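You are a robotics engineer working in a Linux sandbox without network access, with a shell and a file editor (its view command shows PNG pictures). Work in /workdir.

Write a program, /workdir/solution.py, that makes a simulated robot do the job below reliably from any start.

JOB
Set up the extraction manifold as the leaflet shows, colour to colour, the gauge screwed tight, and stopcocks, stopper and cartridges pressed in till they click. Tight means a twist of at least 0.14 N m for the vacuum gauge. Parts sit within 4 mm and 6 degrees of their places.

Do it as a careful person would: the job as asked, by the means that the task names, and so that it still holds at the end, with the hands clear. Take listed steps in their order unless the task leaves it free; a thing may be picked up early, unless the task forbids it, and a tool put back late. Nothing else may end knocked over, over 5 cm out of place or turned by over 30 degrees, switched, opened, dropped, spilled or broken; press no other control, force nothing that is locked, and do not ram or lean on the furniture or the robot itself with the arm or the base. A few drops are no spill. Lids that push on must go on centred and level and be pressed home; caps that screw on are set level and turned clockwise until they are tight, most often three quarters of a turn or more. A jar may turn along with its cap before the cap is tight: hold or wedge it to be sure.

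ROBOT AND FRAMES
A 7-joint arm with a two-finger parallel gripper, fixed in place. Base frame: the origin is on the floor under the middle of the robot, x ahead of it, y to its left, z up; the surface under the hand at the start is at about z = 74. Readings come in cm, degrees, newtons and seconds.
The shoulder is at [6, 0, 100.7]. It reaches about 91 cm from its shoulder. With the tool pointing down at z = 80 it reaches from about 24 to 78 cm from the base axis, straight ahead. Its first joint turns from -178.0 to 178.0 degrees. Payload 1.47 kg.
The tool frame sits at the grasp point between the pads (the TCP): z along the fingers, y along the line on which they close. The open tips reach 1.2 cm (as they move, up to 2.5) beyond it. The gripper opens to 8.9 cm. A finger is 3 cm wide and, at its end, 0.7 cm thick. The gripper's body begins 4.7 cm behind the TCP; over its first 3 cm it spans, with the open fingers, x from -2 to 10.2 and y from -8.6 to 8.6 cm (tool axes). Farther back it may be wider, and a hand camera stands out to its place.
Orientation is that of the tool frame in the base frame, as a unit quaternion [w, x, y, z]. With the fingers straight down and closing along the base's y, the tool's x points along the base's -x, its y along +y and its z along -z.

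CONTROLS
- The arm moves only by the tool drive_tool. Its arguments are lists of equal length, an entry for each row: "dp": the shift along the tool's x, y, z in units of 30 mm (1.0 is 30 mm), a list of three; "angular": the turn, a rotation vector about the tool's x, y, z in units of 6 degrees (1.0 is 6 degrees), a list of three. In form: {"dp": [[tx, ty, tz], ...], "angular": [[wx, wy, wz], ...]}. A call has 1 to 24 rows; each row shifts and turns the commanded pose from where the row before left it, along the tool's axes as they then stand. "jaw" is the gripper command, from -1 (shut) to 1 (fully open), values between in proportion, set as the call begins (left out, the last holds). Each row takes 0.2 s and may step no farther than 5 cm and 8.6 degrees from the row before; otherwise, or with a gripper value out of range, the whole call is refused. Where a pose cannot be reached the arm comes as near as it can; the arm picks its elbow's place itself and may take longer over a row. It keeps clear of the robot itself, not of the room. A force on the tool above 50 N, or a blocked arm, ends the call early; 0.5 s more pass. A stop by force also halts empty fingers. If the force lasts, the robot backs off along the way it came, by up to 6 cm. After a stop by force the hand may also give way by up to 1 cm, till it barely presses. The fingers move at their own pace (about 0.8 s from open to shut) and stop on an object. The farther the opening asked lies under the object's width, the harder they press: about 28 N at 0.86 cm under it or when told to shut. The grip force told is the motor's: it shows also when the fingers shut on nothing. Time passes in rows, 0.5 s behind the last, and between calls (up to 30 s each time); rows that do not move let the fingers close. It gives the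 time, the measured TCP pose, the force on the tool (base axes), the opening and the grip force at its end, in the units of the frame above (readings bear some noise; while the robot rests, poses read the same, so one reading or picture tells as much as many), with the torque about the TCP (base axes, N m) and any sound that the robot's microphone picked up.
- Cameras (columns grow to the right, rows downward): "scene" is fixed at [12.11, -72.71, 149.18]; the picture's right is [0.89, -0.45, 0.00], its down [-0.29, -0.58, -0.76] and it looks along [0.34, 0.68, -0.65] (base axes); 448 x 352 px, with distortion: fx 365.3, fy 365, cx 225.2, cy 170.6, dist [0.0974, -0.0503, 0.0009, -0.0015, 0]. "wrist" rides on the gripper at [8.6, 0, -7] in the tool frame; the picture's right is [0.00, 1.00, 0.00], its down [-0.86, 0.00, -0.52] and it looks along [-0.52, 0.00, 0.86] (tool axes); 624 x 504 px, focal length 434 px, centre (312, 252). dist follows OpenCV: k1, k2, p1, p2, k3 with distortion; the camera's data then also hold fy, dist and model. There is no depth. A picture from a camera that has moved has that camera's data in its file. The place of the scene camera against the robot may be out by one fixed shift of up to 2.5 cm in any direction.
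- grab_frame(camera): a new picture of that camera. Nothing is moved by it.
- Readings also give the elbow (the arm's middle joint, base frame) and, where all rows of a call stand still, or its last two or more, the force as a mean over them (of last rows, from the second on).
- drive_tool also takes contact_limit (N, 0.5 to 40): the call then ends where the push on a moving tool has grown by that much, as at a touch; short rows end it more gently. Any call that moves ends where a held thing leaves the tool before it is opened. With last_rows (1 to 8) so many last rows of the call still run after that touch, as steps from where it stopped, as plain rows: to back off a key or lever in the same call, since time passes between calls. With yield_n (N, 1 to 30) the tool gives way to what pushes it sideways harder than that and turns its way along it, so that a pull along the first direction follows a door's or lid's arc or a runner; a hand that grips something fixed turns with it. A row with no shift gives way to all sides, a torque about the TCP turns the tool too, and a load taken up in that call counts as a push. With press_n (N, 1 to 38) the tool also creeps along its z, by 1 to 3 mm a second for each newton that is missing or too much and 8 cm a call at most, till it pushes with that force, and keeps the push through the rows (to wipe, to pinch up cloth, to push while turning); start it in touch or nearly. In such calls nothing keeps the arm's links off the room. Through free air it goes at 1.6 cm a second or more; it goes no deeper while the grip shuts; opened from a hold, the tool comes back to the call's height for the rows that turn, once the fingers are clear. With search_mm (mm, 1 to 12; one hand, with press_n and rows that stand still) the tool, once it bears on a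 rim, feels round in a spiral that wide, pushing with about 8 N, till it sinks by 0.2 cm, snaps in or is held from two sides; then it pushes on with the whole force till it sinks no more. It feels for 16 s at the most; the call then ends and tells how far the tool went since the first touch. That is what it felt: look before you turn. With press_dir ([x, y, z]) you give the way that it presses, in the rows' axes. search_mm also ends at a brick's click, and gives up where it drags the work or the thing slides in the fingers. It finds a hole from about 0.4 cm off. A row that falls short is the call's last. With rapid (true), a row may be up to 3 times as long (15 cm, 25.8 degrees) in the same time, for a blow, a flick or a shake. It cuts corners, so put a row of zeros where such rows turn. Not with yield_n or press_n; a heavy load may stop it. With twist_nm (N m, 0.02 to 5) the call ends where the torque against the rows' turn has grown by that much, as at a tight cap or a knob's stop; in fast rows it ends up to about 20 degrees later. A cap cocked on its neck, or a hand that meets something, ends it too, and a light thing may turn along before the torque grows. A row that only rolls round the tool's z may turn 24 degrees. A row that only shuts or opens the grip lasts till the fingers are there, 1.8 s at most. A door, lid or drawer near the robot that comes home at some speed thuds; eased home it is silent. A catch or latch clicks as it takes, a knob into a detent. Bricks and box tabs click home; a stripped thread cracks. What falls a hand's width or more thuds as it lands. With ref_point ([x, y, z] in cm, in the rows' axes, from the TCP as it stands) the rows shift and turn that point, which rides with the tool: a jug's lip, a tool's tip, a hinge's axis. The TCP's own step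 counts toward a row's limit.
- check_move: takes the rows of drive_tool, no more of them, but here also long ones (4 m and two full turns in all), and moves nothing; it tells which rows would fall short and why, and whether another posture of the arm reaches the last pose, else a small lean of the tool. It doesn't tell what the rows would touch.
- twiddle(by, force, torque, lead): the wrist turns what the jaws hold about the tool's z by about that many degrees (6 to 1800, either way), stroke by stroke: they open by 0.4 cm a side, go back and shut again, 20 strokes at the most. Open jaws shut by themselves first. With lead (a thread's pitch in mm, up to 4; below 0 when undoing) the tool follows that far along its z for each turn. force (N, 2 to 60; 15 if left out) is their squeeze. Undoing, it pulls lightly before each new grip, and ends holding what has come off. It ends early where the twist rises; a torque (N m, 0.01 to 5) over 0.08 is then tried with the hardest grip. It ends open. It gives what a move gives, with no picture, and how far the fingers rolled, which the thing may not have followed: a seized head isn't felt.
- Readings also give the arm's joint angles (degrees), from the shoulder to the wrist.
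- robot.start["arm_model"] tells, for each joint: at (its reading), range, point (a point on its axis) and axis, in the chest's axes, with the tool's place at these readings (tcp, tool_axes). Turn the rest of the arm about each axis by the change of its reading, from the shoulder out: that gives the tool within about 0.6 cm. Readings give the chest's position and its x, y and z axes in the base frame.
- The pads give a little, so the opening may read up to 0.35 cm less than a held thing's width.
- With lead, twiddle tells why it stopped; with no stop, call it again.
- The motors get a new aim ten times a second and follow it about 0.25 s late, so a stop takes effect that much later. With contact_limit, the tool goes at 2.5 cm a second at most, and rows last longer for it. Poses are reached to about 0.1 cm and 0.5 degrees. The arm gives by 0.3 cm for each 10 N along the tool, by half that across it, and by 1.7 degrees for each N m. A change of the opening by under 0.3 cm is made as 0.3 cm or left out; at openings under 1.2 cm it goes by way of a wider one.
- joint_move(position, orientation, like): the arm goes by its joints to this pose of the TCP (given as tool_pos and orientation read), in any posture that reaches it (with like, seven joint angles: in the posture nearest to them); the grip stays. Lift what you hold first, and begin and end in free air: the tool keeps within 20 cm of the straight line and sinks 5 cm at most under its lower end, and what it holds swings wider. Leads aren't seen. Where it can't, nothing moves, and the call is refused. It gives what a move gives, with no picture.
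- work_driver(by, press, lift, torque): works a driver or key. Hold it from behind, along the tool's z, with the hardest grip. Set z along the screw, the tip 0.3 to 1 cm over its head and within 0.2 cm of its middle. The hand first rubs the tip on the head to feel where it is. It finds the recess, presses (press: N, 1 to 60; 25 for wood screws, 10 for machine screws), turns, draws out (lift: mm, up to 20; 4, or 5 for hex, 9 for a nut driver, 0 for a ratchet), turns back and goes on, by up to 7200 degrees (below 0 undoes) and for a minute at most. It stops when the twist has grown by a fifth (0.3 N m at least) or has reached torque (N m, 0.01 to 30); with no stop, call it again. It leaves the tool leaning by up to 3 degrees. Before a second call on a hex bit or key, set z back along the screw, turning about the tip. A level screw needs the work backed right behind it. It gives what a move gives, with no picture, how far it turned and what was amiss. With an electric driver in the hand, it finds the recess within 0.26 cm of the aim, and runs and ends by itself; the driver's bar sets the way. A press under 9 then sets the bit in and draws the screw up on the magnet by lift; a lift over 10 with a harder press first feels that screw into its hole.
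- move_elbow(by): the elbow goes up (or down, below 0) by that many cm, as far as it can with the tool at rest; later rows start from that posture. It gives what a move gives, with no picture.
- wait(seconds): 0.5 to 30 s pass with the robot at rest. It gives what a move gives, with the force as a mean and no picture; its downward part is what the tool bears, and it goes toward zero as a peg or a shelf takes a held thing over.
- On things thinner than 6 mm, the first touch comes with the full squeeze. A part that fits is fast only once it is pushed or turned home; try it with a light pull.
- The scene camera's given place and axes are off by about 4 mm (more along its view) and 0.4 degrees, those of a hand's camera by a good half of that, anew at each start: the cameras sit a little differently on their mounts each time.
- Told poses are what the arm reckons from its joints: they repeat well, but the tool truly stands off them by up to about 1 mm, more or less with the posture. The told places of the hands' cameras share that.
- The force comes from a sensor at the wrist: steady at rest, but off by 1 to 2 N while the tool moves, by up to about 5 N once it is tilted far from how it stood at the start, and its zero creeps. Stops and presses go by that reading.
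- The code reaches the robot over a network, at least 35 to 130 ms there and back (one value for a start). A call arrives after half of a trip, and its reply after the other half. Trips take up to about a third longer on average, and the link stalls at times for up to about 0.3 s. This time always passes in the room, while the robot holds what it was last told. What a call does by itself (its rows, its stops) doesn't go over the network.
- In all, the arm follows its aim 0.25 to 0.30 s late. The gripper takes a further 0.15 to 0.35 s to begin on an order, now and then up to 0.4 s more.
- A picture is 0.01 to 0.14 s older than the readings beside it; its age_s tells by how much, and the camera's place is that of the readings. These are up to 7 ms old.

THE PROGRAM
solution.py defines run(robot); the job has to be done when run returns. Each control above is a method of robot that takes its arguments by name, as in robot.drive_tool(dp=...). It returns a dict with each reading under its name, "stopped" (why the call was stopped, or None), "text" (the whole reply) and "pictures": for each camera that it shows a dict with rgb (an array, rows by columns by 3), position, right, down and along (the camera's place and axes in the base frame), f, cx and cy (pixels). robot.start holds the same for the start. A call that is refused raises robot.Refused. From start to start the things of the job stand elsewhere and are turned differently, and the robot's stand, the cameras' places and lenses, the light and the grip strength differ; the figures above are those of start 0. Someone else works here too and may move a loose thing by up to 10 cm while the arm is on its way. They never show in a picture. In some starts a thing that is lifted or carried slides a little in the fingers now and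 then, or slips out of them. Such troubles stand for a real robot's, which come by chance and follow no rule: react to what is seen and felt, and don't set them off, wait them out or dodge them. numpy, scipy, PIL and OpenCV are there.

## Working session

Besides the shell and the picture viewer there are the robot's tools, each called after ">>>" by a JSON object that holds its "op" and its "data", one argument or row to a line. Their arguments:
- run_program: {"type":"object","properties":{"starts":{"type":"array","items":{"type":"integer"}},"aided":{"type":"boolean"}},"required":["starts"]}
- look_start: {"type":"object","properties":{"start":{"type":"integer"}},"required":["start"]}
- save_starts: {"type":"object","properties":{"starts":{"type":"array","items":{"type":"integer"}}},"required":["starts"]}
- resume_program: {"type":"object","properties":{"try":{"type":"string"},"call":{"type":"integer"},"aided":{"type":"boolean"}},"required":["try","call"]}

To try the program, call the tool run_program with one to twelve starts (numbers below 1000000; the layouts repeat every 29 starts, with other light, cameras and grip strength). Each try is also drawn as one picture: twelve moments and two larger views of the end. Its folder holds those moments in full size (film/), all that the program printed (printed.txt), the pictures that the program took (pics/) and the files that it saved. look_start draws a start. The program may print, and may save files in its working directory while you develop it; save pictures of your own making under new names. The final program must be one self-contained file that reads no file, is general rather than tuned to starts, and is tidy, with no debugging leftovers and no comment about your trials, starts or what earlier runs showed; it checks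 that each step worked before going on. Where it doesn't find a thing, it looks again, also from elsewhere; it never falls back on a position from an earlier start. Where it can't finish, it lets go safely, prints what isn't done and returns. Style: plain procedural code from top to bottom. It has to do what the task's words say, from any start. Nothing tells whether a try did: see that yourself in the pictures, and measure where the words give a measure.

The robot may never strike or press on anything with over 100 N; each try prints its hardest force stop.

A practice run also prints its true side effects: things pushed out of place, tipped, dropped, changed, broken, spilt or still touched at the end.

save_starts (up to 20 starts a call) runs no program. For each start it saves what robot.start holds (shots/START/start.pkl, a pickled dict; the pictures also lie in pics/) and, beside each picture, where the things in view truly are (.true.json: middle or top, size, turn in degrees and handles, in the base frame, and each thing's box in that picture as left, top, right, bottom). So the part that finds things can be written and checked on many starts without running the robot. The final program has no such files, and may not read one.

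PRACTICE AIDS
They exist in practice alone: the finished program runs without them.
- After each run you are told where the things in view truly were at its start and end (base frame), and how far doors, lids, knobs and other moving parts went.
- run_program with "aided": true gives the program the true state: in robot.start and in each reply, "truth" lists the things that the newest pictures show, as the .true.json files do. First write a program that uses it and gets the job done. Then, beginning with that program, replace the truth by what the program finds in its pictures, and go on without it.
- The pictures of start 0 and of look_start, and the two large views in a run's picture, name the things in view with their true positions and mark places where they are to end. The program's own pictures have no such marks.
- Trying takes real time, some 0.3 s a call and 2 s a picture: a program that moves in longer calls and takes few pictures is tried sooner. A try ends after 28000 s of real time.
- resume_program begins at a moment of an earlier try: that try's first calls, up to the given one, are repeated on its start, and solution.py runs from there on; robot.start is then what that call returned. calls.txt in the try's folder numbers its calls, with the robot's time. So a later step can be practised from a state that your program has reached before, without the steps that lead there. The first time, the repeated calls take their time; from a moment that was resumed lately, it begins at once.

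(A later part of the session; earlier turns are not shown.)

```bash
cd /workdir; wc -l src/*; cat src/h_steps.py
```

```text
   179 src/a_base.py
   328 src/b_things.py
   479 src/c_vision.py
   220 src/d_motion.py
   283 src/e_looking.py
   220 src/f_planning.py
   315 src/g_handling.py
    82 src/h_steps.py
  2106 total


# ---------------------------------------------------------------- the job

STEPS = ["gauge", "rack", *[f"{colour} tube" for colour in HUES], "lid", "stopper",
         *[f"{colour} {kind}" for kind in ("stopcock", "cartridge") for colour in HUES]]
TROUBLES = (RuntimeError, LookupError, ValueError)    # a step failed, a place cannot be seen, a move was refused


def advance(name):
    """Take a part one move nearer its place: home, to a stand on the way, or to a handier place on the table."""
    misses = sum(apart(old, THINGS[name]) < 6 for old in STATE["failed"])
    if (misses > 1 or not lying(THINGS[name])) and nudge(name):    # one that stands may be upside down: tip it over
        return False
    if is_home(name) and kind_of(name) in ("stopper", "cartridge"):
        push_home(name)
    elif not is_home(name) or kind_of(name) in ("gauge", "stopcock"):
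        move = plan(name)
        if move:
            carry(name, *move)
        elif name == "lid" and bearing(THINGS[name][:3, 3])[1] > 70:
            pull_lid_near()
        else:
            make_room(name)
        return move is not None and move[1] != home_of(name)
    return False


def install(name):
    """Move a part till it is home. After any trouble, look at it afresh."""
    kind, troubles, seen, STATE["tried"] = kind_of(name), 0, False, []
    for _ in range(24):
        try:
            if STATE["held"]:
                put_back(STATE["held"])
            if not seen and (troubles or home_of(name) in ("tank", "brass")):
                locate("tank")
            if not seen and troubles in (4, 7) and name not in ON:    # something else may have been taken for it
                seen = search(name, survey(0))
            if not seen:
                locate(name)
            seen = advance(name)
            if kind in ("rack", "tube", "lid") and is_home(name):
                DONE.add(name)
        except TROUBLES as trouble:
            print(f"At the {name}: {trouble}.")
            note(f"TROUBLE {name}: {trouble}")  #DBG
            troubles, seen = troubles + 1 + 4 * ("to be found" in str(trouble)), False
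        if name in DONE:
            return
        if troubles > 9:
            break
    raise RuntimeError(f"the {name} could not be put in its place")


def stand_clear():
    """Set down what is still held and take the hand away from the work."""
    try:
        if STATE["held"]:
            put_back(STATE["held"])
        overview(bearing(THINGS["tank"][:3, 3])[0] if "tank" in THINGS else 0, False)
    except TROUBLES as trouble:
        print(f"While standing clear: {trouble}.")


def run(robot):
    STATE.update(robot=robot, reading=robot.start, held=None, clicked=False, turned=False, failed=[],
                 correction=np.eye(4), calibrated=False)
    STATE["mount"] = inverse(tool_pose()) @ told_camera(robot.start["pictures"]["wrist"])
    load_arm(robot.start)
    try:
        take_stock()
        note("survey done")  #DBG
        read_tubes()
        for name in STEPS:
            note(f"=== {name}")  #DBG
            install(name)
    except TROUBLES as trouble:
        print(f"Stopped: {trouble}.")
    stand_clear()
    undone = [name for name in STEPS if name not in DONE]
    print("Not done: " + ", ".join(undone) if undone else "The manifold is set up.")
```

```bash
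cd /workdir; cat src/f_planning.py
```

```text
# ---------------------------------------------------------------- choosing how to hold and where to put

# How far the fingers come down a standing part and along a lying one; their pitches and offsets on a standing one.
FROM_ABOVE = {"tube": 2.0, "gauge": 1.9, "stopcock": 0.7, "stopper": 1.3, "cartridge": 4.05}
FROM_BEHIND = {"tube": 2.5, "gauge": 1.4, "stopcock": 0.4, "stopper": 0.45, "cartridge": 2.9}
SLANTS = {"tube": list(itertools.product((0, 10, 20, -10), (0, 0.5, -0.5))),
          "gauge": [(0, 0), (20, 0), (40, 0), (-20, 0)], "stopcock": [(0, 0)], "stopper": [(0, 0)],
          "cartridge": [(-30, 2.15), (-38, 1.75), (-45, 1.4)]}    # these keep beside its flange
FINS = {"rack": (11.3, 4.0, 2.8, 2.8), "lid": (6.6, 4.4, 1.25, 2.2)}    # height, length, grip on faces and on ends
LOOSE = 0.9    # how far the jaws open to let go


def depth_in(name, base):
    return SEATS[kind_of(name), kind_of(base)][1] if base else 0.0


def holding(point, orientation, width, cost, fitting):
    """A hold that has the fingers' lowest part at this point. A fitting one lets the part be put in its seat."""
    corner = 1.6 * np.sign(np.round(orientation[2, 0], 2))
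    return dict(tool=shift(point) @ orientation @ shift((corner, 0, -fingertip(width))),
                width=width, cost=cost, fitting=fitting)


def holds(name):
    """The ways to take a thing as it now rests, in the frame of its site, the plainest first."""
    kind, pose = kind_of(name), THINGS[name]
    if kind in FINS:
        top, length, on_faces, on_ends = FINS[kind]
        return [holding(Z * (top - grip), hand(angle + side, pitch), width, cost + abs(pitch) / 15, True)
                for pitch in (0, 12, 24, 36, 48, -12, -24) for side in (0, 180)
                for angle, width, grip, cost in ((90, 1.2, on_faces, 0), (0, length, on_ends, 2))]
    radius, body, length = PARTS[kind]
    if not lying(pose):
        pitch_0, aside_0 = SLANTS[kind][0]
        point = apply(inverse(site(pose)) @ pose, -Z * FROM_ABOVE[kind])
        return [holding(point + way(angle) * aside, hand(angle, pitch), 2 * radius,
                        abs(pitch - pitch_0) / 5 + abs(aside - aside_0) / 2
                        + abs(wrap(angle - 180)) / 10 * (kind == "stopcock"), True)
                for pitch, aside in SLANTS[kind] for angle in range(0, 360, 15)]
    low = -Z * (LYING[kind][0] - max(0.1, radius - 1) - 0.1 * (pose[2, 3] > TABLE + 2.5))
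    found = [holding(X * FROM_BEHIND[kind] + low, hand(0, pitch), 2 * radius, abs(pitch - 60) / 5, True)
             for pitch in ((60, 52, 66, 45) if body > 4 else (60, 66, 54))]
    across = 2.05 if kind == "stopcock" and abs(pose[2, 0]) < 0.6 else 2 * radius
    waist = {"stopcock": 2.0, "cartridge": 3.6}.get(kind, body / 2)
    for angle, pitch in itertools.product(range(0, 360, 15), (0, 10, 20, 40, 55, -10, -20, -27, -35)):
        sine, cosine = np.abs(way(angle)[1::-1])
        endwise = length * sine + across * cosine < (across + 3.2 * sine) / max(cosine, 0.01)
        width = length * sine + across * cosine if endwise else (across + 3.2 * sine) / cosine
        cost = abs(pitch) / 20 + 12 * sine * cosine + 3 * endwise
        insets = (0, 1.1, -1.1) if pitch == 0 else (0.2 * np.sign(pitch), 11 / pitch, 21 / pitch)
        alongs = (0,) if endwise or body < 3 else (0, 1, -1) if body < 4 else (0, 1.2, -1.2, 2.2, -2.2)
        found += [holding(X * (length / 2 if endwise else waist + along) + low - inset * way(angle), hand(angle, pitch),
                          width, cost + abs(along) + abs(inset), False)
                  for inset in insets for along in alongs if width < 8]
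    return found


def effort(boxes, pose, gap, away):
    """How awkward it is for the hand to be at this pose and to draw away from it; infinite if it cannot."""
    room = np.inf
    for share in (0, 1, 0.5, 0.2):
        room = min(room, clearance(boxes, shift(away * share) @ pose, gap, low=True))
        if room < -0.05:
            return np.inf
    *_, twist, bend, roll = np.degrees(posture(pose))
    strain = (abs(twist) + abs(roll)) / 120 + np.clip((35 - bend) / 20, 0, 2)
    return 3 * max(0, 0.6 - room) + 0.5 * max(0, 2 - room) + strain


def failures(tool):
    """How often something has gone wrong with the tool at about this pose."""
    return sum(apart(tool, old) < 0.8 and np.linalg.norm(turn_between(tool, old)) < 5 for old in STATE["failed"])


def rate(boxes, pose, hold):
    """The hold on a thing at this pose, with the opening and the way in that suit it best, and its whole cost."""
    tool, best = site(pose) @ hold["tool"], dict(hold, cost=np.inf)
    if clearance(boxes, tool, hold["width"] + 0.6, low=True) < -0.05:
        return best
    for slant, (play, extra) in itertools.product((0, 1, 9), ((1.4, 0), (0.9, 1), (0.6, 2))):
        cost = hold["cost"] + 5 * failures(tool) + extra + min(slant, 2)
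        if best["cost"] > cost + 1:
            away, opening = 5 * unit(Z - slant * tool[:3, 2]), min(hold["width"] + play, WIDE)
            cost += effort(boxes, tool, opening, away)
            if cost < best["cost"]:
                best = dict(hold, cost=cost, opening=opening, away=away)
    return best


def rank(boxes, pose, options, margin):
    """The holds that come within this margin of the best, rated and in order."""
    rated, least = [], np.inf
    for hold in sorted(options, key=lambda hold: hold["cost"]):
        if hold["cost"] < least + margin:
            rated.append(rate(boxes, pose, hold))
            least = min(least, rated[-1]["cost"])
    return sorted(rated, key=lambda hold: hold["cost"])


def best_seat(name, grip, width, base):
    """The seat in this base that is easiest to reach with this grip: its cost and its pose there."""
    upright_only = base == home_of(name) and kind_of(name) in ("gauge", "stopcock")
    if base not in THINGS or (kind_of(name), kind_of(base)) not in SEATS or upright_only and grip[2, 2] > -0.99:
        return np.inf, None
    boxes, away, best = surroundings(name), Z * (depth_in(name, base) + 4), (np.inf, None)
    for seat in seats(name, base):
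        cost = effort(boxes, THINGS[base] @ seat @ inverse(grip), width + LOOSE, away)
        if base == "stopcock stand" and cost < best[0]:    # it is to be taken again with its knob to the camera
            again = holding(-Z * FROM_ABOVE["stopcock"], hand(180), 1.2, 0, True)["tool"]
            cost += min(effort(boxes, THINGS[base] @ seat @ again, 2.6, 5 * Z), 8)
        best = min(best, (cost, seat), key=lambda one: one[0])
    return best


def haul(boxes, start, ends):
    """What it costs to carry a load from a place to each of others: by how far and how high it has to go."""
    ways = np.linspace(start * (1, 1, 0) + Z * TABLE, ends, 10).reshape(-1, 3)
    blocked = [(distances(boxes, ways + Z * height) < 2.5) | (distances(boxes, ways + Z * (height + 9)) < 10)
               for height in (6, 10, 14, 18)]
    return np.linalg.norm((ends - start)[:, :2], axis=1) / 25 + np.reshape(blocked, (4, 10, -1)).any(1).sum(0)


def best_spot(name, grip, width, rest, next_hold):
    """A free place on the table for a thing that rested like this, where the next hold on it comes easy."""
    boxes, load, best = surroundings(name), load_points(name), (np.inf, None)
    centre = corners(BOXES[kind_of(name)][0]).mean(0)
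    here = apply(rest, centre) * (1, 1, 0)
    if lying(rest):
        here[2] = at_rest(name, rest)[2, 3] - LYING[kind_of(name)][0] - TABLE
    places = STATE["spots"] * (1, 1, 0)
    stops = [here] + [THINGS["stopcock stand"][:3, 3]] * (kind_of(name) == "stopcock")
    hauls = sum(haul(boxes, stop, STATE["spots"]) for stop in stops)
    costs = (hauls - hauls.min() + np.maximum(0, 5 - distances(boxes, STATE["spots"] + Z)) / 2
             + 4 * sum(np.linalg.norm((places - old)[:, :2], axis=1) < 5 for old in STATE["tried"]))
    for first, spot in sorted(zip(costs, places), key=lambda one: one[0])[:150]:
        for spin in range(0, 360, 30):
            pose = level(spot, bearing(spot)[0] + spin - heading(site(rest)[:3, 0])) @ shift(-here) @ rest
            if first + 1 < best[0] and distances(boxes, apply(pose, load)).min() > 1.5:
                cost = first + effort(boxes, site(pose) @ next_hold["tool"], next_hold["width"] + 1.4, 5 * Z)
                if cost < best[0]:
                    cost += effort(boxes, pose @ inverse(grip), width + LOOSE, 5 * Z)
                    best = min(best, (cost, pose), key=lambda one: one[0])
    return best


def best_move(name, aside):
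    """The cost of the best hold on a thing, that hold, the base to take it to and its pose there."""
    pose, options = THINGS[name], holds(name)
    boxes = surroundings(name) if kind_of(name) in PARTS else surroundings()
    fitting = rank(boxes, pose, [hold for hold in options if hold["fitting"]], 6)
    best, home = (np.inf, None, None, None), home_of(name)
    stand = [(4, f"{kind_of(name)} stand")] * (kind_of(name) != "cartridge")
    for detour, base in [(0, home), *stand, (10 + 3 * len(STATE["tried"]), None)]:
        stays = base == ON.get(name, "") and (base != home or kind_of(name) == "stopcock")
        if best[0] < detour or stays or base is None and name in ON or base and aside:
            continue
        ranked = fitting if base or kind_of(name) in FINS else rank(
            boxes, pose, [hold for hold in options if not hold["fitting"]], 0)
        for tried, hold in enumerate(ranked):
            if detour + hold["cost"] >= best[0] or best[0] < np.inf and tried > (12 if base else 1):
                break
            grip = inverse(site(pose) @ hold["tool"]) @ pose
            cost, seat = (best_seat(name, grip, hold["width"], base) if base
                          else best_spot(name, grip, hold["width"], pose, options[0]))
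            best = min(best, (detour + hold["cost"] + cost, hold, base, seat), key=lambda one: one[0])
    return best


def plan(name, aside=False):
    """The next move of a thing, or one that only sets it aside: hold, base (None for the table) and pose there."""
    for ease, berth in ((1, 0.15), (0, 0.15), (0, -0.25)):
        ARM.update(ease=ease, berth=berth)
        cost, hold, base, seat = best_move(name, aside)
        if cost < np.inf:
            note(f"plan {name} -> {base} cost {cost:.1f} ease {ease} berth {berth} hold {hold['cost']:.1f} w{hold['width']:.1f} pitch {np.degrees(np.arcsin(hold['tool'][2, 0])):.0f} head {heading(hold['tool'][:3, 0]):.0f} seat {seat[:3, 3].round(1)} {heading(site(seat)[:3, 0]):.0f}")  #DBG
            ARM["ease"] -= 0.2    # leeway for the small corrections that come on the way
            return hold, base, seat
    return None


def ways_clear(boxes, name):
    """The pushes that tip a standing part over or give a hemmed-in one more room: cost, start and length."""
    load, centre, found = apply(THINGS[name], load_points(name)), middle(name), []
    for angle, length in itertools.product(heading(THINGS["tank"][:3, 0]) + np.arange(0, 360, 15), (3, 6, 10, 14, 18)):
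        behind = level(centre, angle) @ shift(X * (((load - centre) @ way(angle)).min() - 2.3))
        rooms = [min(distances(boxes, load + way(angle) * gone).min(), 4) for gone in range(length + 1)]
        outlying = np.linalg.norm(STATE["spots"] - centre - way(angle) * length, axis=1).min()
        if (min(rooms) > min(rooms[0], 0) - 0.2 and distances(boxes, behind[None, :3, 3])[0] > 0.4
                and (rooms[-1] > rooms[0] + 1.2 or not lying(THINGS[name]))):
            found.append((length / 4 + outlying / 2 + 3 * (4 - rooms[-1]), behind, length))
    return sorted(found, key=lambda one: one[0])


def best_push(name):
    """The best way to push a part with the shut fingertips: its cost, the tool's first pose and the shift."""
    ARM.update(ease=0, berth=0.15)
    boxes, best = surroundings(name), (np.inf, None, None)
    height, points = TABLE + 0.15 if lying(THINGS[name]) else middle(name)[2], hand_points(0)[0]
    leans = [(0, 0), (25, 0), (50, 0), (-25, 0), (0, 30), (0, -30), (0, 45), (0, -45)]
    for (cost, behind, length), spin, lean, aside in itertools.product(
            ways_clear(boxes, name)[:50], (90, 270, 0, 180), leans, (0, 0.3, -0.3, 0.6, -0.6)):
        start, push = behind @ shift(Y * aside) @ hand(spin, *lean) @ shift(-Z * fingertip(0)), behind[:3, 0] * length
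        start = shift(Z * (height - apply(start, points)[:, 2].min())) @ start
        cost += np.abs(lean).sum() / 30 + 4 * abs(aside) + 5 * failures(start)
        for share in (0, 1, 0.3, 0.6):
            if cost < best[0]:
                cost += effort(boxes, shift(push * share) @ start, 0, 4 * unit(Z - start[:3, 2])) / 2
        best = min(best, (cost, start, push), key=lambda one: one[0])
    note(f"push {name} cost {best[0]:.1f} {best[2].round(1) if best[0] < 99 else ''} {best[1][:3].round(2).tolist() if best[0] < 99 else ''}")  #DBG
    return best


def neighbours(name):
    """The other parts that lie close to a thing, the nearest first."""
    around = apply(THINGS[name], load_points(name))
    gaps = {other: distances(stack([(pose, BOXES[kind_of(other)][0])]), around).min()
            for other, pose in THINGS.items() if other != name and lying(pose)}
    return [other for other in sorted(gaps, key=gaps.get) if gaps[other] < 5]
```

```bash
cd /workdir; cat src/g_handling.py
```

```text
# ---------------------------------------------------------------- taking and putting

HOPS = [(0, 0), (1, 0), (-1, 0), (0, 1), (0, -1), (2, 0), (-2, 0), (1, 1), (-1, -1), (1, -1), (-1, 1), (3, 0), (-3, 0)]
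THREAD = 0.45    # how far the gauge sinks as it is screwed in


def rise(height):
    if not glide(shift(Z * height) @ tool_pose(), 0.6, contact_limit=12):
        raise RuntimeError("the hand met something as it rose")


def lower(goal, mouth=0.0):
    """Go straight down to a little under a pose till something is felt, slowly at the mouth and at the end."""
    height, poses = (tool_pose() - goal)[2, 3], []
    while height > -0.35:
        height -= 0.06 if height < 0.7 or abs(height - mouth) < 0.55 else 0.3
        poses.append(shift(Z * height) @ goal)
    return not follow(poses, contact_limit=3)


def press(force, rows=6):
    """Push straight down with this force, giving way to the sides."""
    order("drive_tool", dp=STILL * rows, angular=STILL * rows, press_n=force, yield_n=2,
          press_dir=(-tool_pose()[2, :3]).tolist())
    note(f"press {force} F{STATE['reading']['ft_force']} at {THINGS[STATE['held']][:3, 3].round(2) if STATE['held'] else 0}")  #DBG


def grasp(name, hold):
    """Come in over a thing, look once more and close the jaws on it."""
    set_jaws(hold["opening"])
    before = site(THINGS[name])
    STATE["failed"].append(before @ hold["tool"])
    travel(shift(hold["away"]) @ before @ hold["tool"])
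    if not measure([look()], name):
        locate(name)
        set_jaws(hold["opening"])
    spun = np.linalg.norm(turn_between(before, site(THINGS[name])))
    if apart(before, THINGS[name]) > 1 or spun > (40 if name in ON else 20):
        raise RuntimeError(f"the {name} was not where it had been")
    goal = STATE["failed"][-1] = site(THINGS[name]) @ hold["tool"]
    travel(shift(hold["away"]) @ goal)
    glide(shift(0.1 * hold["away"]) @ goal, 0.5, contact_limit=4)
    if hold["fitting"] and lying(THINGS[name]) and name != "gauge" and lower(goal):
        error = Z * np.clip((tool_pose() - goal)[2, 3] + 0.18, -0.2, 0.2)
        note(f"touch {(tool_pose() - goal)[2, 3] + 0.18:.2f}")  #DBG
        THINGS[name], goal = shift(error) @ THINGS[name], shift(error) @ goal
    settle(goal)
    if apart(tool_pose(), goal) > (0.35 if hold["fitting"] else 0.6):
        raise RuntimeError(f"the fingers met something beside the {name}")
    gap = order("drive_tool", dp=STILL, angular=STILL, jaw=-1)["finger_gap"]
    note(f"gap {gap} for {hold['width']}")  #DBG
    if gap < 0.5 or hold["fitting"] and not -0.5 < gap - hold["width"] < 0.3:
        set_jaws(hold["opening"])
        raise RuntimeError(f"the fingers did not get a true hold on the {name}")
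    error = inverse(tool_pose()) @ goal    # the jaws centre and square the thing; the rest of the error stays
    grip = shift(error[:3, 3] * (1, 0, 1)) @ turn(Y, turn_between(np.eye(4), error)[1]) @ inverse(goal) @ THINGS[name]
    if hold["fitting"] and kind_of(name) in PARTS:
        lean = np.cross(grip[:3, 2], Y) * np.degrees(grip[1, 2])
        grip = shift(grip[:3, 3] * (1, 0, 1)) @ turn(lean, -1) @ frame(grip[:3, :3])
    STATE.update(held=name, grip=grip, width=max(gap, hold["width"] - 0.2), rest=THINGS[name], source=ON.pop(name, None))


def let_go(base):
    name, STATE["held"] = STATE["held"], None
    if base:
        ON[name] = base
    set_jaws(STATE["width"] + LOOSE)
    rise(5)


def check_handle(view, name):
    """Measure the held stopcock. If it has spun in the fingers, it has to be taken afresh."""
    before = THINGS[name]
    scores = [handle_score(view, name, before @ turn(Z, spin)) for spin in range(0, 360, 6)]
    note(f"handle gain {max(scores[3:-2]) - scores[0]:.0f} at {6 * np.argmax(scores)}")  #DBG
    measure([view], name)
    if max(scores[3:-2]) > scores[0] + 100 or abs(turn_between(before, THINGS[name])[2]) > 10:
        STATE["failed"].pop()
        raise RuntimeError(f"the {name} has turned in the fingers")


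def guide_to(base):
    """The thing that best shows where a base is."""
    return "lid" if kind_of(base) == "stopcock" else base


def line_up(name, base, seat):
    """Bring the held part over its seat, and measure both with the hand turned as it will be."""
    def hover():
        return shift(Z * (depth_in(name, base) + 1.5)) @ THINGS[base] @ seat @ inverse(STATE["grip"])

    def lookout(higher):
        """The nearest pose, if there is one, that shows the seat's mouth from this much over the hovering one."""
        mouth, boxes = apply(THINGS[base] @ seat, Z * (depth_in(name, base) - length)), surroundings()
        poses = [viewpoint(mouth, distance, frame(hover()[:3, :3]), 20) for distance in (16, 19, 22, 26, 30, 35)]
        return [pose for pose in poses if (pose - hover())[2, 3] > higher and room_at(boxes, pose) > 1.5][:1]

    if base == "tank":
        dial = THINGS["gauge"]
        view = look_at("gauge", dial[:3, 3], 24)
        in_view = np.isfinite(read(view, "light", apply(dial, circle(0, 0, 2))[None])).all()
        if in_view and (not measure([view], "gauge") or apart(dial, THINGS["gauge"]) > 0.4):
            raise RuntimeError("the tank was not where it had been")
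        travel(hover())
        measure([look()], name)
        return travel(hover())
    length, guide = PARTS[kind_of(name)][2], guide_to(base)
    if root_of(base) == "tank":    # someone may have moved the manifold, so look from over its top first
        if not lookout(length - depth_in(name, base) + 0.5): note("way none high N")  #DBG
        for pose in lookout(length - depth_in(name, base) + 0.5):
            travel(pose)
            if not measure([look()], guide):
                locate(guide)
    for _ in range(2):
        views = []
        for pose in lookout(-9) + [hover()]:
            travel(pose)
            views.append(look())
        if (kind_of(name), base) == ("stopcock", "lid"):
            check_handle(views[-1], name)
        else:
            measure(views[-1:], name)
        if measure(views, guide) and (base == guide or measure(views, base)):
            return None
        locate(guide)
    raise RuntimeError(f"the {base} could not be measured")


def sink(name, target):
    """Press the held part lightly for as long as it sinks; gives its height over the target."""
    before, height = np.inf, (THINGS[name] - target)[2, 3]
    while 0.15 < height < before - 0.1:
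        press(7, min(24, 5 + int(3 * height)))
        before, height = height, (THINGS[name] - target)[2, 3]
    return height


def press_till_click(name, forces):
    for force in forces:
        if not STATE["clicked"]:
            press(force)
    press(2, 4)
    if STATE["clicked"]:
        DONE.add(name)
    return STATE["clicked"]


def stands_loose(name, target):
    """Whether a stopper or stopcock that has not clicked is so far in its socket that it can be let go."""
    if kind_of(name) == "cartridge" or not measure([look()], name):
        return False
    off = apply(THINGS[name] - target, -Z * PARTS[kind_of(name)][2])
    note(f"loose {off.round(2)}")  #DBG
    return np.hypot(*off[:2]) < 0.35 and abs(off[2]) < 0.3


def insert(name, base, seat):
    """Lower the held part into its seat. Where it meets the rim, try again to each side.

    On the manifold it may also feel round for the hole; the stands are too light for that.
    """
    kind, thread, STATE["clicked"] = kind_of(name), THREAD * (base == "brass"), False
    depth, clicks = depth_in(name, base) - thread, kind in CLICKING and base not in HOLES
    end, inside = -Z * (PARTS[kind][2] if kind in PARTS else 0), min(0.4, depth / 2)
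    stride = 0.14 if base == "stopcock stand" else 0.25
    for hop in HOPS[:5] if clicks else HOPS:
        target = shift(Z * thread) @ THINGS[base] @ seat
        goal, tip = target @ inverse(STATE["grip"]), apply(STATE["grip"], end)
        goal = shift(apply(turn(Z, heading(goal[:3, 0])), (*hop, 0)) * stride) @ goal
        settle(shift(Z * (depth + 0.35)) @ goal, tip)
        lower(goal, depth)
        height = (THINGS[name] - target)[2, 3]
        note(f"hop {hop} h{height:.2f} off {(apply(tool_pose(), tip) - apply(goal, tip))[:2].round(2)}")  #DBG
        if clicks or kind not in CLICKING or height < depth - 0.12:
            height = sink(name, target)
        if clicks and height > inside:
            order("drive_tool", dp=STILL * 4, angular=STILL * 4, press_n=9, search_mm=2.5,
                  press_dir=(-tool_pose()[2, :3]).tolist())
            note(f"search h{(THINGS[name] - target)[2, 3]:.2f} off {(apply(tool_pose(), tip) - apply(goal, tip))[:2].round(2)}")  #DBG
            height = sink(name, target)
        if not clicks and height < inside:
            return
        if clicks and (-0.9 < height < depth - 0.2 or STATE["clicked"]):
            if press_till_click(name, (12, 18, 24, 30)) or stands_loose(name, target):
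                return
        rise(max(depth + 0.6 - (THINGS[name] - target)[2, 3], 0.5))
        view = look()
        measure([view], name)
        if base != "tank":
            measure([view], guide_to(base), least=0.7)
    raise RuntimeError(f"the {name} would not go into the {base}")


def push_home(name):
    """Press on the top of a part that stands loose in its socket with the shut fingertips, till it clicks."""
    boxes = surroundings(name)
    goal = min((shift(THINGS[name][:3, 3]) @ hand(angle) @ shift(-Z * fingertip(0)) for angle in range(0, 360, 15)),
               key=lambda pose: effort(boxes, pose, 0, 4 * Z))
    travel(shift(3 * Z) @ goal)
    set_jaws(0)
    settle(shift(0.6 * Z) @ goal)
    STATE["clicked"] = False
    lower(goal)
    clicked = press_till_click(name, (15, 22, 29, 36))
    rise(4)
    if not clicked:
        raise RuntimeError(f"the {name} did not click")


def screw_tight():
    """Turn the gauge till the twist is well over what is asked. If it binds at once, it is askew: undo it."""
    STATE["held"], ON["gauge"], rolled, tight = None, "brass", 0, False
    for _ in range(4):
        if not tight:
            reply = order("twiddle", by=1080, force=15, torque=0.2, lead=1)
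            rolled, tight = rolled + reply["fingers rolled"], "rose to the torque" in str(reply["stopped"])
            note(f"twiddle {rolled} {reply['stopped']}")  #DBG
    if tight and rolled < 200 and not STATE["turned"]:
        order("twiddle", by=-rolled - 120, force=25, lead=-1)
        set_jaws(STATE["width"] + LOOSE)
    elif tight:
        DONE.add("gauge")
    STATE["turned"] = True
    rise(5)


def put(name, base, seat):
    """Set the held thing into a seat of this base, or down on the table; let go, and see how it stands."""
    if base is None:
        seat = site(seat) @ inverse(site(STATE["rest"])) @ STATE["rest"]
        goal = seat @ inverse(STATE["grip"])
        STATE["tried"].append(seat[:3, 3])
        travel(shift(2.5 * Z) @ goal)
        lower(goal)
    else:
        line_up(name, base, seat)
        insert(name, base, seat)
    if base == "brass":
        screw_tight()
    else:
        let_go(base)
    THINGS[name] = THINGS[base] @ seat if base else seat
    if not measure([look()], name) and name not in DONE:
        locate(name)
    if base: note(f"seated {name} {(inverse(THINGS[base] @ seat) @ THINGS[name])[:3, 3].round(2)} {turn_between(THINGS[base] @ seat, THINGS[name]).round(1)}")  #DBG
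    if kind_of(name) in CLICKING and name not in DONE and is_home(name):
        push_home(name)


def carry(name, hold, base, seat):
    """Take a thing and put it in a seat. Unless all of that works, the hold stays on the list of failed ones."""
    grasp(name, hold)
    rise(depth_in(name, STATE["source"]) + 0.8)
    put(name, base, seat)
    STATE["failed"].pop()


def put_back(name):
    """Set the held thing down where it is safe: in the stand that it came from, or on the table."""
    base = STATE["source"]
    if base:
        cost, seat = best_seat(name, STATE["grip"], STATE["width"], base)
    else:
        same = dict(tool=inverse(site(STATE["rest"])) @ STATE["rest"] @ inverse(STATE["grip"]), width=STATE["width"])
        cost, seat = best_spot(name, STATE["grip"], STATE["width"], STATE["rest"], same)
    try:
        if cost < np.inf:
            put(name, base, seat)
    finally:
        if STATE["held"]:
            put(name, None, STATE["rest"])


def pull_lid_near():
    """Pinch an end port of the lid, whose grip is out of reach, and slide it toward the robot."""
    pose, boxes, load = THINGS["lid"], surroundings("lid"), load_points("lid")
    hold = rank(boxes, pose, [holding((x, 0, 4.15), hand(angle, pitch), 1.3, pitch / 15, False) for x in (-8.5, 8.5)
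                              for angle in range(0, 360, 15) for pitch in (24, 36, 48, 60)], 0)[0]
    for length, aside in itertools.product((12, 8, 4), (0, 25, -25, 50, -50)):
        slide = -length * way(bearing(pose[:3, 3])[0] + aside)
        if hold["cost"] < np.inf and all(
                distances(boxes, apply(shift(slide * share) @ pose, load)).min() > 1.5
                and clearance(boxes, shift(slide * share) @ pose @ hold["tool"], 2.5) > 0.5 for share in (0.3, 0.6, 1)):
            grasp("lid", hold)
            glide(shift(slide + 0.1 * Z) @ tool_pose(), 0.5, contact_limit=10)
            return let_go(None)
    raise RuntimeError("the lid is out of reach")


def nudge(name):
    """Push a part on the table toward free room with the shut fingertips; tells whether there was a way to."""
    cost, start, push = best_push(name) if on_table(name) else (np.inf, None, None)
    if cost < np.inf:
        back, ARM["ease"] = shift(4 * unit(Z - start[:3, 2])), -0.2
        STATE["failed"].append(start)
        set_jaws(0)
        travel(back @ start)
        if glide(start, 0.5, contact_limit=3) and glide(shift(push) @ start, 0.5, contact_limit=3):
            THINGS[name] = shift(push) @ THINGS[name]
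            mark_fallen(name, False)
        glide(back @ tool_pose(), 0.6, contact_limit=12)
    return cost < np.inf


def make_room(name):
    """Set aside a part that lies in the way of the hand, or else push this one clear."""
    for other in neighbours(name):
        locate(other)
        move = plan(other, aside=True)
        if move:
            return carry(other, *move)
    if not nudge(name):
        raise RuntimeError(f"there is no way to take the {name}")
```

```bash
cd /workdir; cat src/a_base.py src/d_motion.py
```

```text
"""Set up the extraction manifold: gauge, rack, tubes, lid, stopper, stopcocks, cartridges.

Lengths are in cm, angles in degrees, poses are 4x4 matrices in the base frame.
"""
import contextlib
import itertools
import pickle, time  #DBG

import cv2
import numpy as np
from scipy.ndimage import gaussian_filter1d, map_coordinates

TABLE = 74.0
MAST = np.array([-12.0, 16.0])    # the post on the robot's own stand
X, Y, Z = np.eye(3)

STATE = {}    # the robot, its last reading, what it holds, the camera's corrections
ARM = {}      # the arm's model, its ease (at 0 it may fold up tightly) and the berth that the fingers keep
THINGS = {}   # name -> pose, as last seen
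ON = {}       # name -> the thing that it stands in or on, unless that is the table
DONE = set()  # names of the parts that are in their final places


# ---------------------------------------------------------------- geometry

def unit(v):
    return v / np.maximum(np.linalg.norm(v, axis=-1, keepdims=True), 1e-9)


def way(angle):
    """Level unit vector that points along this heading."""
    return np.array([np.cos(np.radians(angle)), np.sin(np.radians(angle)), 0.0])


def heading(v):
    return np.degrees(np.arctan2(v[1], v[0]))


def wrap(angle):
    return (angle + 180.0) % 360.0 - 180.0


def frame(rotation=np.eye(3), origin=(0, 0, 0)):
    pose = np.eye(4)
    pose[:3, :3], pose[:3, 3] = rotation, origin
    return pose


def turn(axis, angle):
    return frame(cv2.Rodrigues(np.radians(angle) * np.asarray(axis, float))[0])


def shift(v):
    return frame(origin=v)


def inverse(pose):
    return frame(pose[:3, :3].T, -pose[:3, :3].T @ pose[:3, 3])


def apply(pose, points):
    return np.asarray(points, float) @ pose[:3, :3].T + pose[:3, 3]


def turn_between(a, b):
    """Rotation vector from pose a to pose b, in a's axes and in degrees."""
    return np.degrees(cv2.Rodrigues(a[:3, :3].T @ b[:3, :3])[0].ravel())


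def apart(a, b):
    return np.linalg.norm(a[:3, 3] - b[:3, 3])


def level(origin, angle):
    """Upright pose whose x axis points along this heading."""
    return shift(origin) @ turn(Z, angle)


def turned(pose, pivot, angle):
    """The pose turned about the vertical through a point of its own."""
    point = apply(pose, pivot)
    return level(point, angle) @ shift(-point) @ pose


def hand(angle, pitch=0.0, roll=0.0):
    """Tool orientation: camera side along this heading; pitch leans the fingers that way."""
    return turn(Z, angle) @ turn(X, 180 + roll) @ turn(Y, pitch)


def bearing(point):
    """Heading and distance of a point from the arm's first axis."""
    v = point[:2] - ARM["points"][0, :2]
    return heading(v), np.hypot(*v)


# ---------------------------------------------------------------- kinematics

def load_arm(start):
    model = start["arm_model"]
    chest = frame(np.array(start["chest axes"]).T, start["chest position"])
    axes = unit(np.array(model["axis"]) @ chest[:3, :3].T)
    cross = np.array([np.cross(np.eye(3), axis) for axis in axes])
    ARM.update(zero=np.radians(model["at"]), limits=np.radians(model["range"]),
               points=apply(chest, model["point"]), axes=axes, cross=cross, cross2=cross @ cross,
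               tool=chest @ frame(np.array(model["tool_axes"]).T, model["tcp"]), ease=1, berth=0.15)


def forward(joints):
    """Tool pose, and a point on and the direction of each joint's axis."""
    change = (joints - ARM["zero"])[:, None, None]
    turns = np.eye(3) + np.sin(change) * ARM["cross"] + (1 - np.cos(change)) * ARM["cross2"]
    rotation, offset = np.eye(3), np.zeros(3)
    points, axes = np.empty((7, 3)), np.empty((7, 3))
    for i in range(7):
        points[i] = rotation @ ARM["points"][i] + offset
        axes[i] = rotation @ ARM["axes"][i]
        rotation = rotation @ turns[i]
        offset = points[i] - rotation @ ARM["points"][i]
    return frame(rotation, offset) @ ARM["tool"], points, axes


def mast_room(joints):
    """The room that elbow and forearm leave round the mast."""
    points = forward(joints)[1]
    return np.min(np.linalg.norm(np.linspace(points[3], points[5], 6)[:, :2] - MAST, axis=1) - (15, 12, 12, 12, 12, 12))


def solve(pose, joints):
    """Joint angles near these that reach the pose with the elbow up, or None."""
    margin = np.radians([8, 8, 8, 5, 4 + 8 * ARM["ease"], 8, 3 + 15 * ARM["ease"]])
    low, high = ARM["limits"][:, 0] + margin, ARM["limits"][:, 1] - margin
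    low[3], high[0] = np.radians([6 + 18 * ARM["ease"], 100])
    for i in range(36):
        tool, points, axes = forward(joints)
        error = np.r_[(pose[:3, 3] - tool[:3, 3]) / 30,
                      cv2.Rodrigues(pose[:3, :3] @ tool[:3, :3].T)[0].ravel()]
        jacobian = np.vstack([np.cross(axes, tool[:3, 3] - points).T / 30, axes.T])
        back = jacobian.T @ np.linalg.inv(jacobian @ jacobian.T + 1e-4 * np.eye(6))
        pull = np.zeros(7)
        pull[2] = -0.7 * joints[2] * (i < 24)
        step = back @ (error - jacobian @ pull) + pull
        if np.abs(step).max() < 4e-3:
            break
        joints = np.clip(joints + step * min(1.0, 0.5 / np.abs(step).max()), low, high)
    return joints if np.linalg.norm(error) < 5e-3 and abs(joints[2]) < 0.5 and mast_room(joints) > 0 else None


def posture(pose):
    """The plain elbow-up posture for a pose, or None where it is out of reach."""
    wrist = apply(pose, [0, 0, -25])
    nearest = 15 + 6 * ARM["ease"]
    if not 1.2 * nearest < np.linalg.norm(wrist - ARM["points"][1]) < 74 or bearing(wrist)[1] < nearest:
        return None
    angle = bearing(wrist)[0]
    roll = wrap(angle - heading(pose[:3, 0] + pose[:3, 2] * pose[2, 0]))
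    found = [solve(pose, np.radians([angle, 10, 0, 85, 0, 70, np.clip(roll, -150, 150)]))]
    if pose[:3, 2] @ way(angle) > 0.2:
        found.append(solve(pose, np.radians([angle, 30, 0, 120, 0, -50, np.clip(roll, -90, 90)])))
        if abs(roll) > 90 and ARM["ease"] <= 0:
            found += [solve(pose, np.radians([angle, 0, 0, 150, twist, 30, 0])) for twist in (-150, 150)]
    found = [joints for joints in found if joints is not None]
    return min(found, key=lambda joints: abs(joints[4]) + 0.6 * abs(joints[6]), default=None)


def tool_pose():
    w, *v = unit(np.array(STATE["reading"]["orientation"], float))
    cross = np.cross(np.eye(3), v)
    return frame(np.eye(3) + 2 * w * cross + 2 * cross @ cross, STATE["reading"]["tool_pos"])


def joint_angles():
    return np.radians(STATE["reading"]["joint angles"])


def quaternion(pose):
    vector = cv2.Rodrigues(pose[:3, :3].copy())[0].ravel()
    half = np.linalg.norm(vector) / 2
    return [float(np.cos(half))] + (unit(vector) * np.sin(half)).tolist()



# ---------------------------------------------------------------- moving

OPEN = 3.0    # with this much room all round, the arm may swing by its joints
WIDE = 8.88   # the jaws' full opening
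STILL = [[0.0, 0.0, 0.0]]


def note(text):  #DBG
    STATE.setdefault("log", []).append(f"{STATE.get('calls', 0)} t{STATE['reading']['t']:.0f} {text}")  #DBG
    if "robot" in STATE: open("log.txt", "a").write(STATE["log"][-1] + "\n")  #DBG
  #DBG
  #DBG
def order(control, **arguments):
    """Give the robot an order, listen for a click, and notice if the load has slipped out."""
    try:
        reply = STATE["reading"] = getattr(STATE["robot"], control)(**arguments)
    except STATE["robot"].Refused as refusal:
        raise ValueError(f"a move was refused: {refusal}") from None
    STATE["calls"] = STATE.get("calls", 0) + 1  #DBG
    if reply.get("stopped") or reply.get("heard"): note(f"{control}: {str(reply.get('stopped'))[:60]} heard {reply.get('heard')} F{reply['ft_force']} at {reply['tool_pos']}")  #DBG
    STATE["clicked"] |= "snap" in str(reply.get("heard"))
    name = STATE["held"]
    if name:
        THINGS[name] = tool_pose() @ STATE["grip"]
        if reply["finger_gap"] < 0.5:
            STATE["held"] = None
            mark_fallen(name, True)
            raise RuntimeError(f"the {name} slipped out of the fingers")
        if "left the tool" in str(reply["stopped"]):    # if it is truly gone, the fingers will now close
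            order("wait", seconds=1.0)
            raise RuntimeError(f"the {name} has shifted in the fingers")
    return reply


def set_jaws(gap):
    if abs(gap - STATE["reading"]["finger_gap"]) > 0.25:
        order("drive_tool", dp=STILL, angular=STILL, jaw=float(np.clip(2 * gap / WIDE - 1, -1, 1)))


def follow(poses, **options):
    """Drive the tool through these poses, one for each row; tells whether it got to the end."""
    for first in range(0, len(poses), 24):
        chain = [tool_pose()] + poses[first:first + 24]
        steps = [inverse(a) @ b for a, b in zip(chain, chain[1:])]
        if order("drive_tool", dp=[(step[:3, 3] / 3).tolist() for step in steps],
                 angular=[(turn_between(np.eye(4), step) / 6).tolist() for step in steps], **options)["stopped"]:
            return False
    return True


def line(start, end, step):
    spin = turn_between(start, end)
    count = int(max(apart(start, end) / step, np.linalg.norm(spin) / 5)) + 1
    return [shift((end - start)[:3, 3] * share) @ start @ turn(spin, share)
            for share in np.arange(1, count + 1) / count]


def glide(goal, step=1.5, **options):
    return follow(line(tool_pose(), goal, step), **options)


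def settle(goal, point=(0, 0, 2)):
    """Go to a pose nearby and correct it till this point of the tool is truly there."""
    for _ in range(3):
        if not glide(goal, 0.5, contact_limit=6):
            return False
        if np.linalg.norm(apply(tool_pose(), point) - apply(goal, point)) < 0.05:
            break
    return True


def room_at(boxes, pose, joints=None):
    """The room left round the hand as it is now, and round what it holds."""
    load = apply(STATE["grip"], load_points(STATE["held"])) if STATE["held"] else None
    return clearance(boxes, pose, STATE["reading"]["finger_gap"], load, joints)


def way_out(boxes, pose):
    """The nearest pose in the open to which a straight line leads from here, or the roomiest such."""
    first = room_at(boxes, pose)
    inward, back = -way(bearing(pose[:3, 3])[0]), -pose[:3, 2]
    ends = [(min(first, OPEN), 0, pose)]
    for cost, direction in enumerate([Z, Z + back, back, Z + inward, Z + 3 * inward] * int(first < OPEN)):
        for length in range(1, 25):
            end = shift(unit(direction) * length) @ pose
            room = room_at(boxes, end)
            if room < min(first, 0.3) - 0.3 or room == -9 and length > 2:
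                break
            ends.append((min(room, OPEN), -length - 2 * cost, end))
            if room >= OPEN:
                break
    return max(ends, key=lambda end: end[:2])[2]


def raised(pose, height):
    """The posture for this pose higher up, and as much nearer the robot as the arm needs; or None."""
    inward = -way(bearing(pose[:3, 3])[0])
    options = (posture(shift(Z * height + inward * nearer) @ pose) for nearer in (0, 3, 6, 10, 15, 20, -5))
    return next((joints for joints in options if joints is not None), None)


def swing(start, end):
    """The postures on the way from one to the other, a few degrees apart."""
    return np.linspace(start, end, 2 + int(np.degrees(np.abs(end - start).max()) / 3))[1:]


def arc(start, end, lift):
    """Postures on the way from one to the other that keep the tool this much over an even slope."""
    count = 3 + int(np.degrees(np.abs(end - start).max()) / 50)
    heights = np.linspace(forward(start)[0][2, 3], forward(end)[0][2, 3], count) + lift
    return [solve(shift(Z * (height - forward(joints)[0][2, 3])) @ forward(joints)[0], joints)
            for joints, height in zip(np.linspace(start, end, count), heights)][1:-1]


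def legs(start, end):
    """The postures that split a swing so that, in each leg, the tool keeps close to a straight line."""
    path = np.array([forward(joints)[0][:3, 3] for joints in np.linspace(start, end, 9)])
    if np.linalg.norm(path - np.linspace(path[0], path[-1], 9), axis=1).max() < 4:
        return [end]
    return legs(start, (start + end) / 2) + legs((start + end) / 2, end)


def ladder(joints, is_clear):
    """Postures that take the tool straight up from this one, as far as that is clear."""
    rungs = [joints]
    while len(rungs) < 9:
        higher = solve(shift(3 * Z) @ forward(rungs[-1])[0], rungs[-1])
        if higher is None or not all(map(is_clear, swing(rungs[-1], higher))):
            break
        rungs.append(higher)
    return rungs


def explore(start, end, is_clear):
    """Grow two trees of clear postures at random till they meet; gives the postures between their roots."""
    random, room = np.random.default_rng(0), np.radians([20, 35, 15, 35, 40, 40, 30])
    ladders = ladder(start, is_clear), ladder(end, is_clear)
    low = np.maximum(np.vstack(ladders).min(0) - room, ARM["limits"][:, 0] + 0.1)
    high = np.minimum(np.vstack(ladders).max(0) + room, ARM["limits"][:, 1] - 0.1)
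    trees = [[rungs[:i + 1] for i in range(len(rungs))] for rungs in ladders]
    for attempt in range(3000):
        target = random.uniform(low, high)
        for tree, steps in zip(trees[::(-1) ** attempt], (4, 99)):
            branch = min(tree, key=lambda branch: np.linalg.norm(branch[-1] - target))
            reached = list(itertools.takewhile(is_clear, swing(branch[-1], target)[:steps]))
            if not reached:
                break
            target = reached[-1]
            tree.append(branch + [target])
        if np.allclose(trees[0][-1][-1], trees[1][-1][-1]):
            return trees[0][-1][1:] + trees[1][-1][-2:0:-1]
    raise RuntimeError("there is no clear way for the arm")


def plan_swings(boxes, goal):
    """Poses and postures that lead clear of everything from the present one to the goal."""
    here, start, end = tool_pose(), joint_angles(), posture(goal)
    ends = [(start, room_at(boxes, here, start)), (end, room_at(boxes, goal, end))]

    def is_clear(joints):
        offs = [np.degrees(np.abs(joints - one).max()) for one, _ in ends]
        needed = min(OPEN - 1, *[room - 0.4 + off / 30 for off, (_, room) in zip(offs, ends)])
        return room_at(boxes, forward(joints)[0], joints) > needed and mast_room(joints) > -3

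    def path(*stops):
        return [joints for a, b in zip(stops, stops[1:]) for joints in swing(a, b)]

    def joined(*stops):
        return all(map(is_clear, path(*stops)))

    def drop(route):
        heights = [forward(joints)[0][2, 3] for joints in path(start, *route, end)]
        return max(heights) + np.mean(heights) + len(route)

    routes = [[]]
    for extra in (2, 6, 12):
        over = [raised(pose, max(here[2, 3], goal[2, 3]) + extra - pose[2, 3]) for pose in (here, goal)]
        routes += [over[:1], over[1:], over]
    routes += [arc(start, end, lift) for lift in (0, 2, 4, 7, 10, 14)]
    routes = [route for route in routes if all(stop is not None for stop in route)]
    if STATE["held"]:    # a load is carried as low as may be
        routes.sort(key=drop)
    stops = next((route for route in routes if joined(start, *route, end)), None)
    if stops is None:
        stops, rest = [], explore(start, end, is_clear) + [end]
        while len(rest) > 1:
            last = next((i for i in range(len(rest))[::-1] if joined(([start] + stops)[-1], rest[i])), 0)
            stops, rest = stops + rest[:-1][last:last + 1], rest[last + 1:]
        note(f"way explored {len(stops)}")  #DBG
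    stops = [stop for a, b in zip([start] + stops, stops + [end]) for stop in legs(a, b)]
    return [(forward(stop)[0], stop) for stop in stops[:-1]] + [(goal, end)]


def travel(goal):
    """Go out into the open, swing over, and come in to the goal along a straight line."""
    boxes = surroundings()
    if room_at(boxes, goal) < -0.5:
        raise RuntimeError("there is no room for the hand")
    near = apart(tool_pose(), goal) < 16 and np.linalg.norm(turn_between(tool_pose(), goal)) < 20
    needed = min(1.0, room_at(boxes, tool_pose(), joint_angles()) - 0.2, room_at(boxes, goal) - 0.2)
    if not (near and all(room_at(boxes, pose) > needed for pose in line(tool_pose(), goal, 1.5))):
        out = way_out(boxes, tool_pose())
        if apart(out, tool_pose()) > 0.5 and not glide(out, contact_limit=12):
            raise RuntimeError("the hand met something on its way out")
        for pose, joints in plan_swings(boxes, way_out(boxes, goal)):
            try:
                arrived = not order("joint_move", position=pose[:3, 3].tolist(), orientation=quaternion(pose),
                                    like=np.degrees(joints).tolist())["stopped"]
            except ValueError as error:
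                note(f"refused {str(error)[:150]}")  #DBG
                path = [forward(step)[0] for step in swing(joint_angles(), joints)[:-1]] + [pose]
                arrived = follow([part for a, b in zip([tool_pose()] + path, path) for part in line(a, b, 3)])
            if np.degrees(np.abs(joint_angles() - joints).max()) > 6: note(f"deviates {np.degrees(joint_angles()).round()} {np.degrees(joints).round()}")  #DBG
            if not arrived:
                raise RuntimeError("the arm was stopped on its way")
    guard = {"contact_limit": 8} if room_at(boxes, goal) < OPEN else {}
    if apart(tool_pose(), goal) > 0.3 and not glide(goal, **guard):
        raise RuntimeError("the hand met something on its way in")
```

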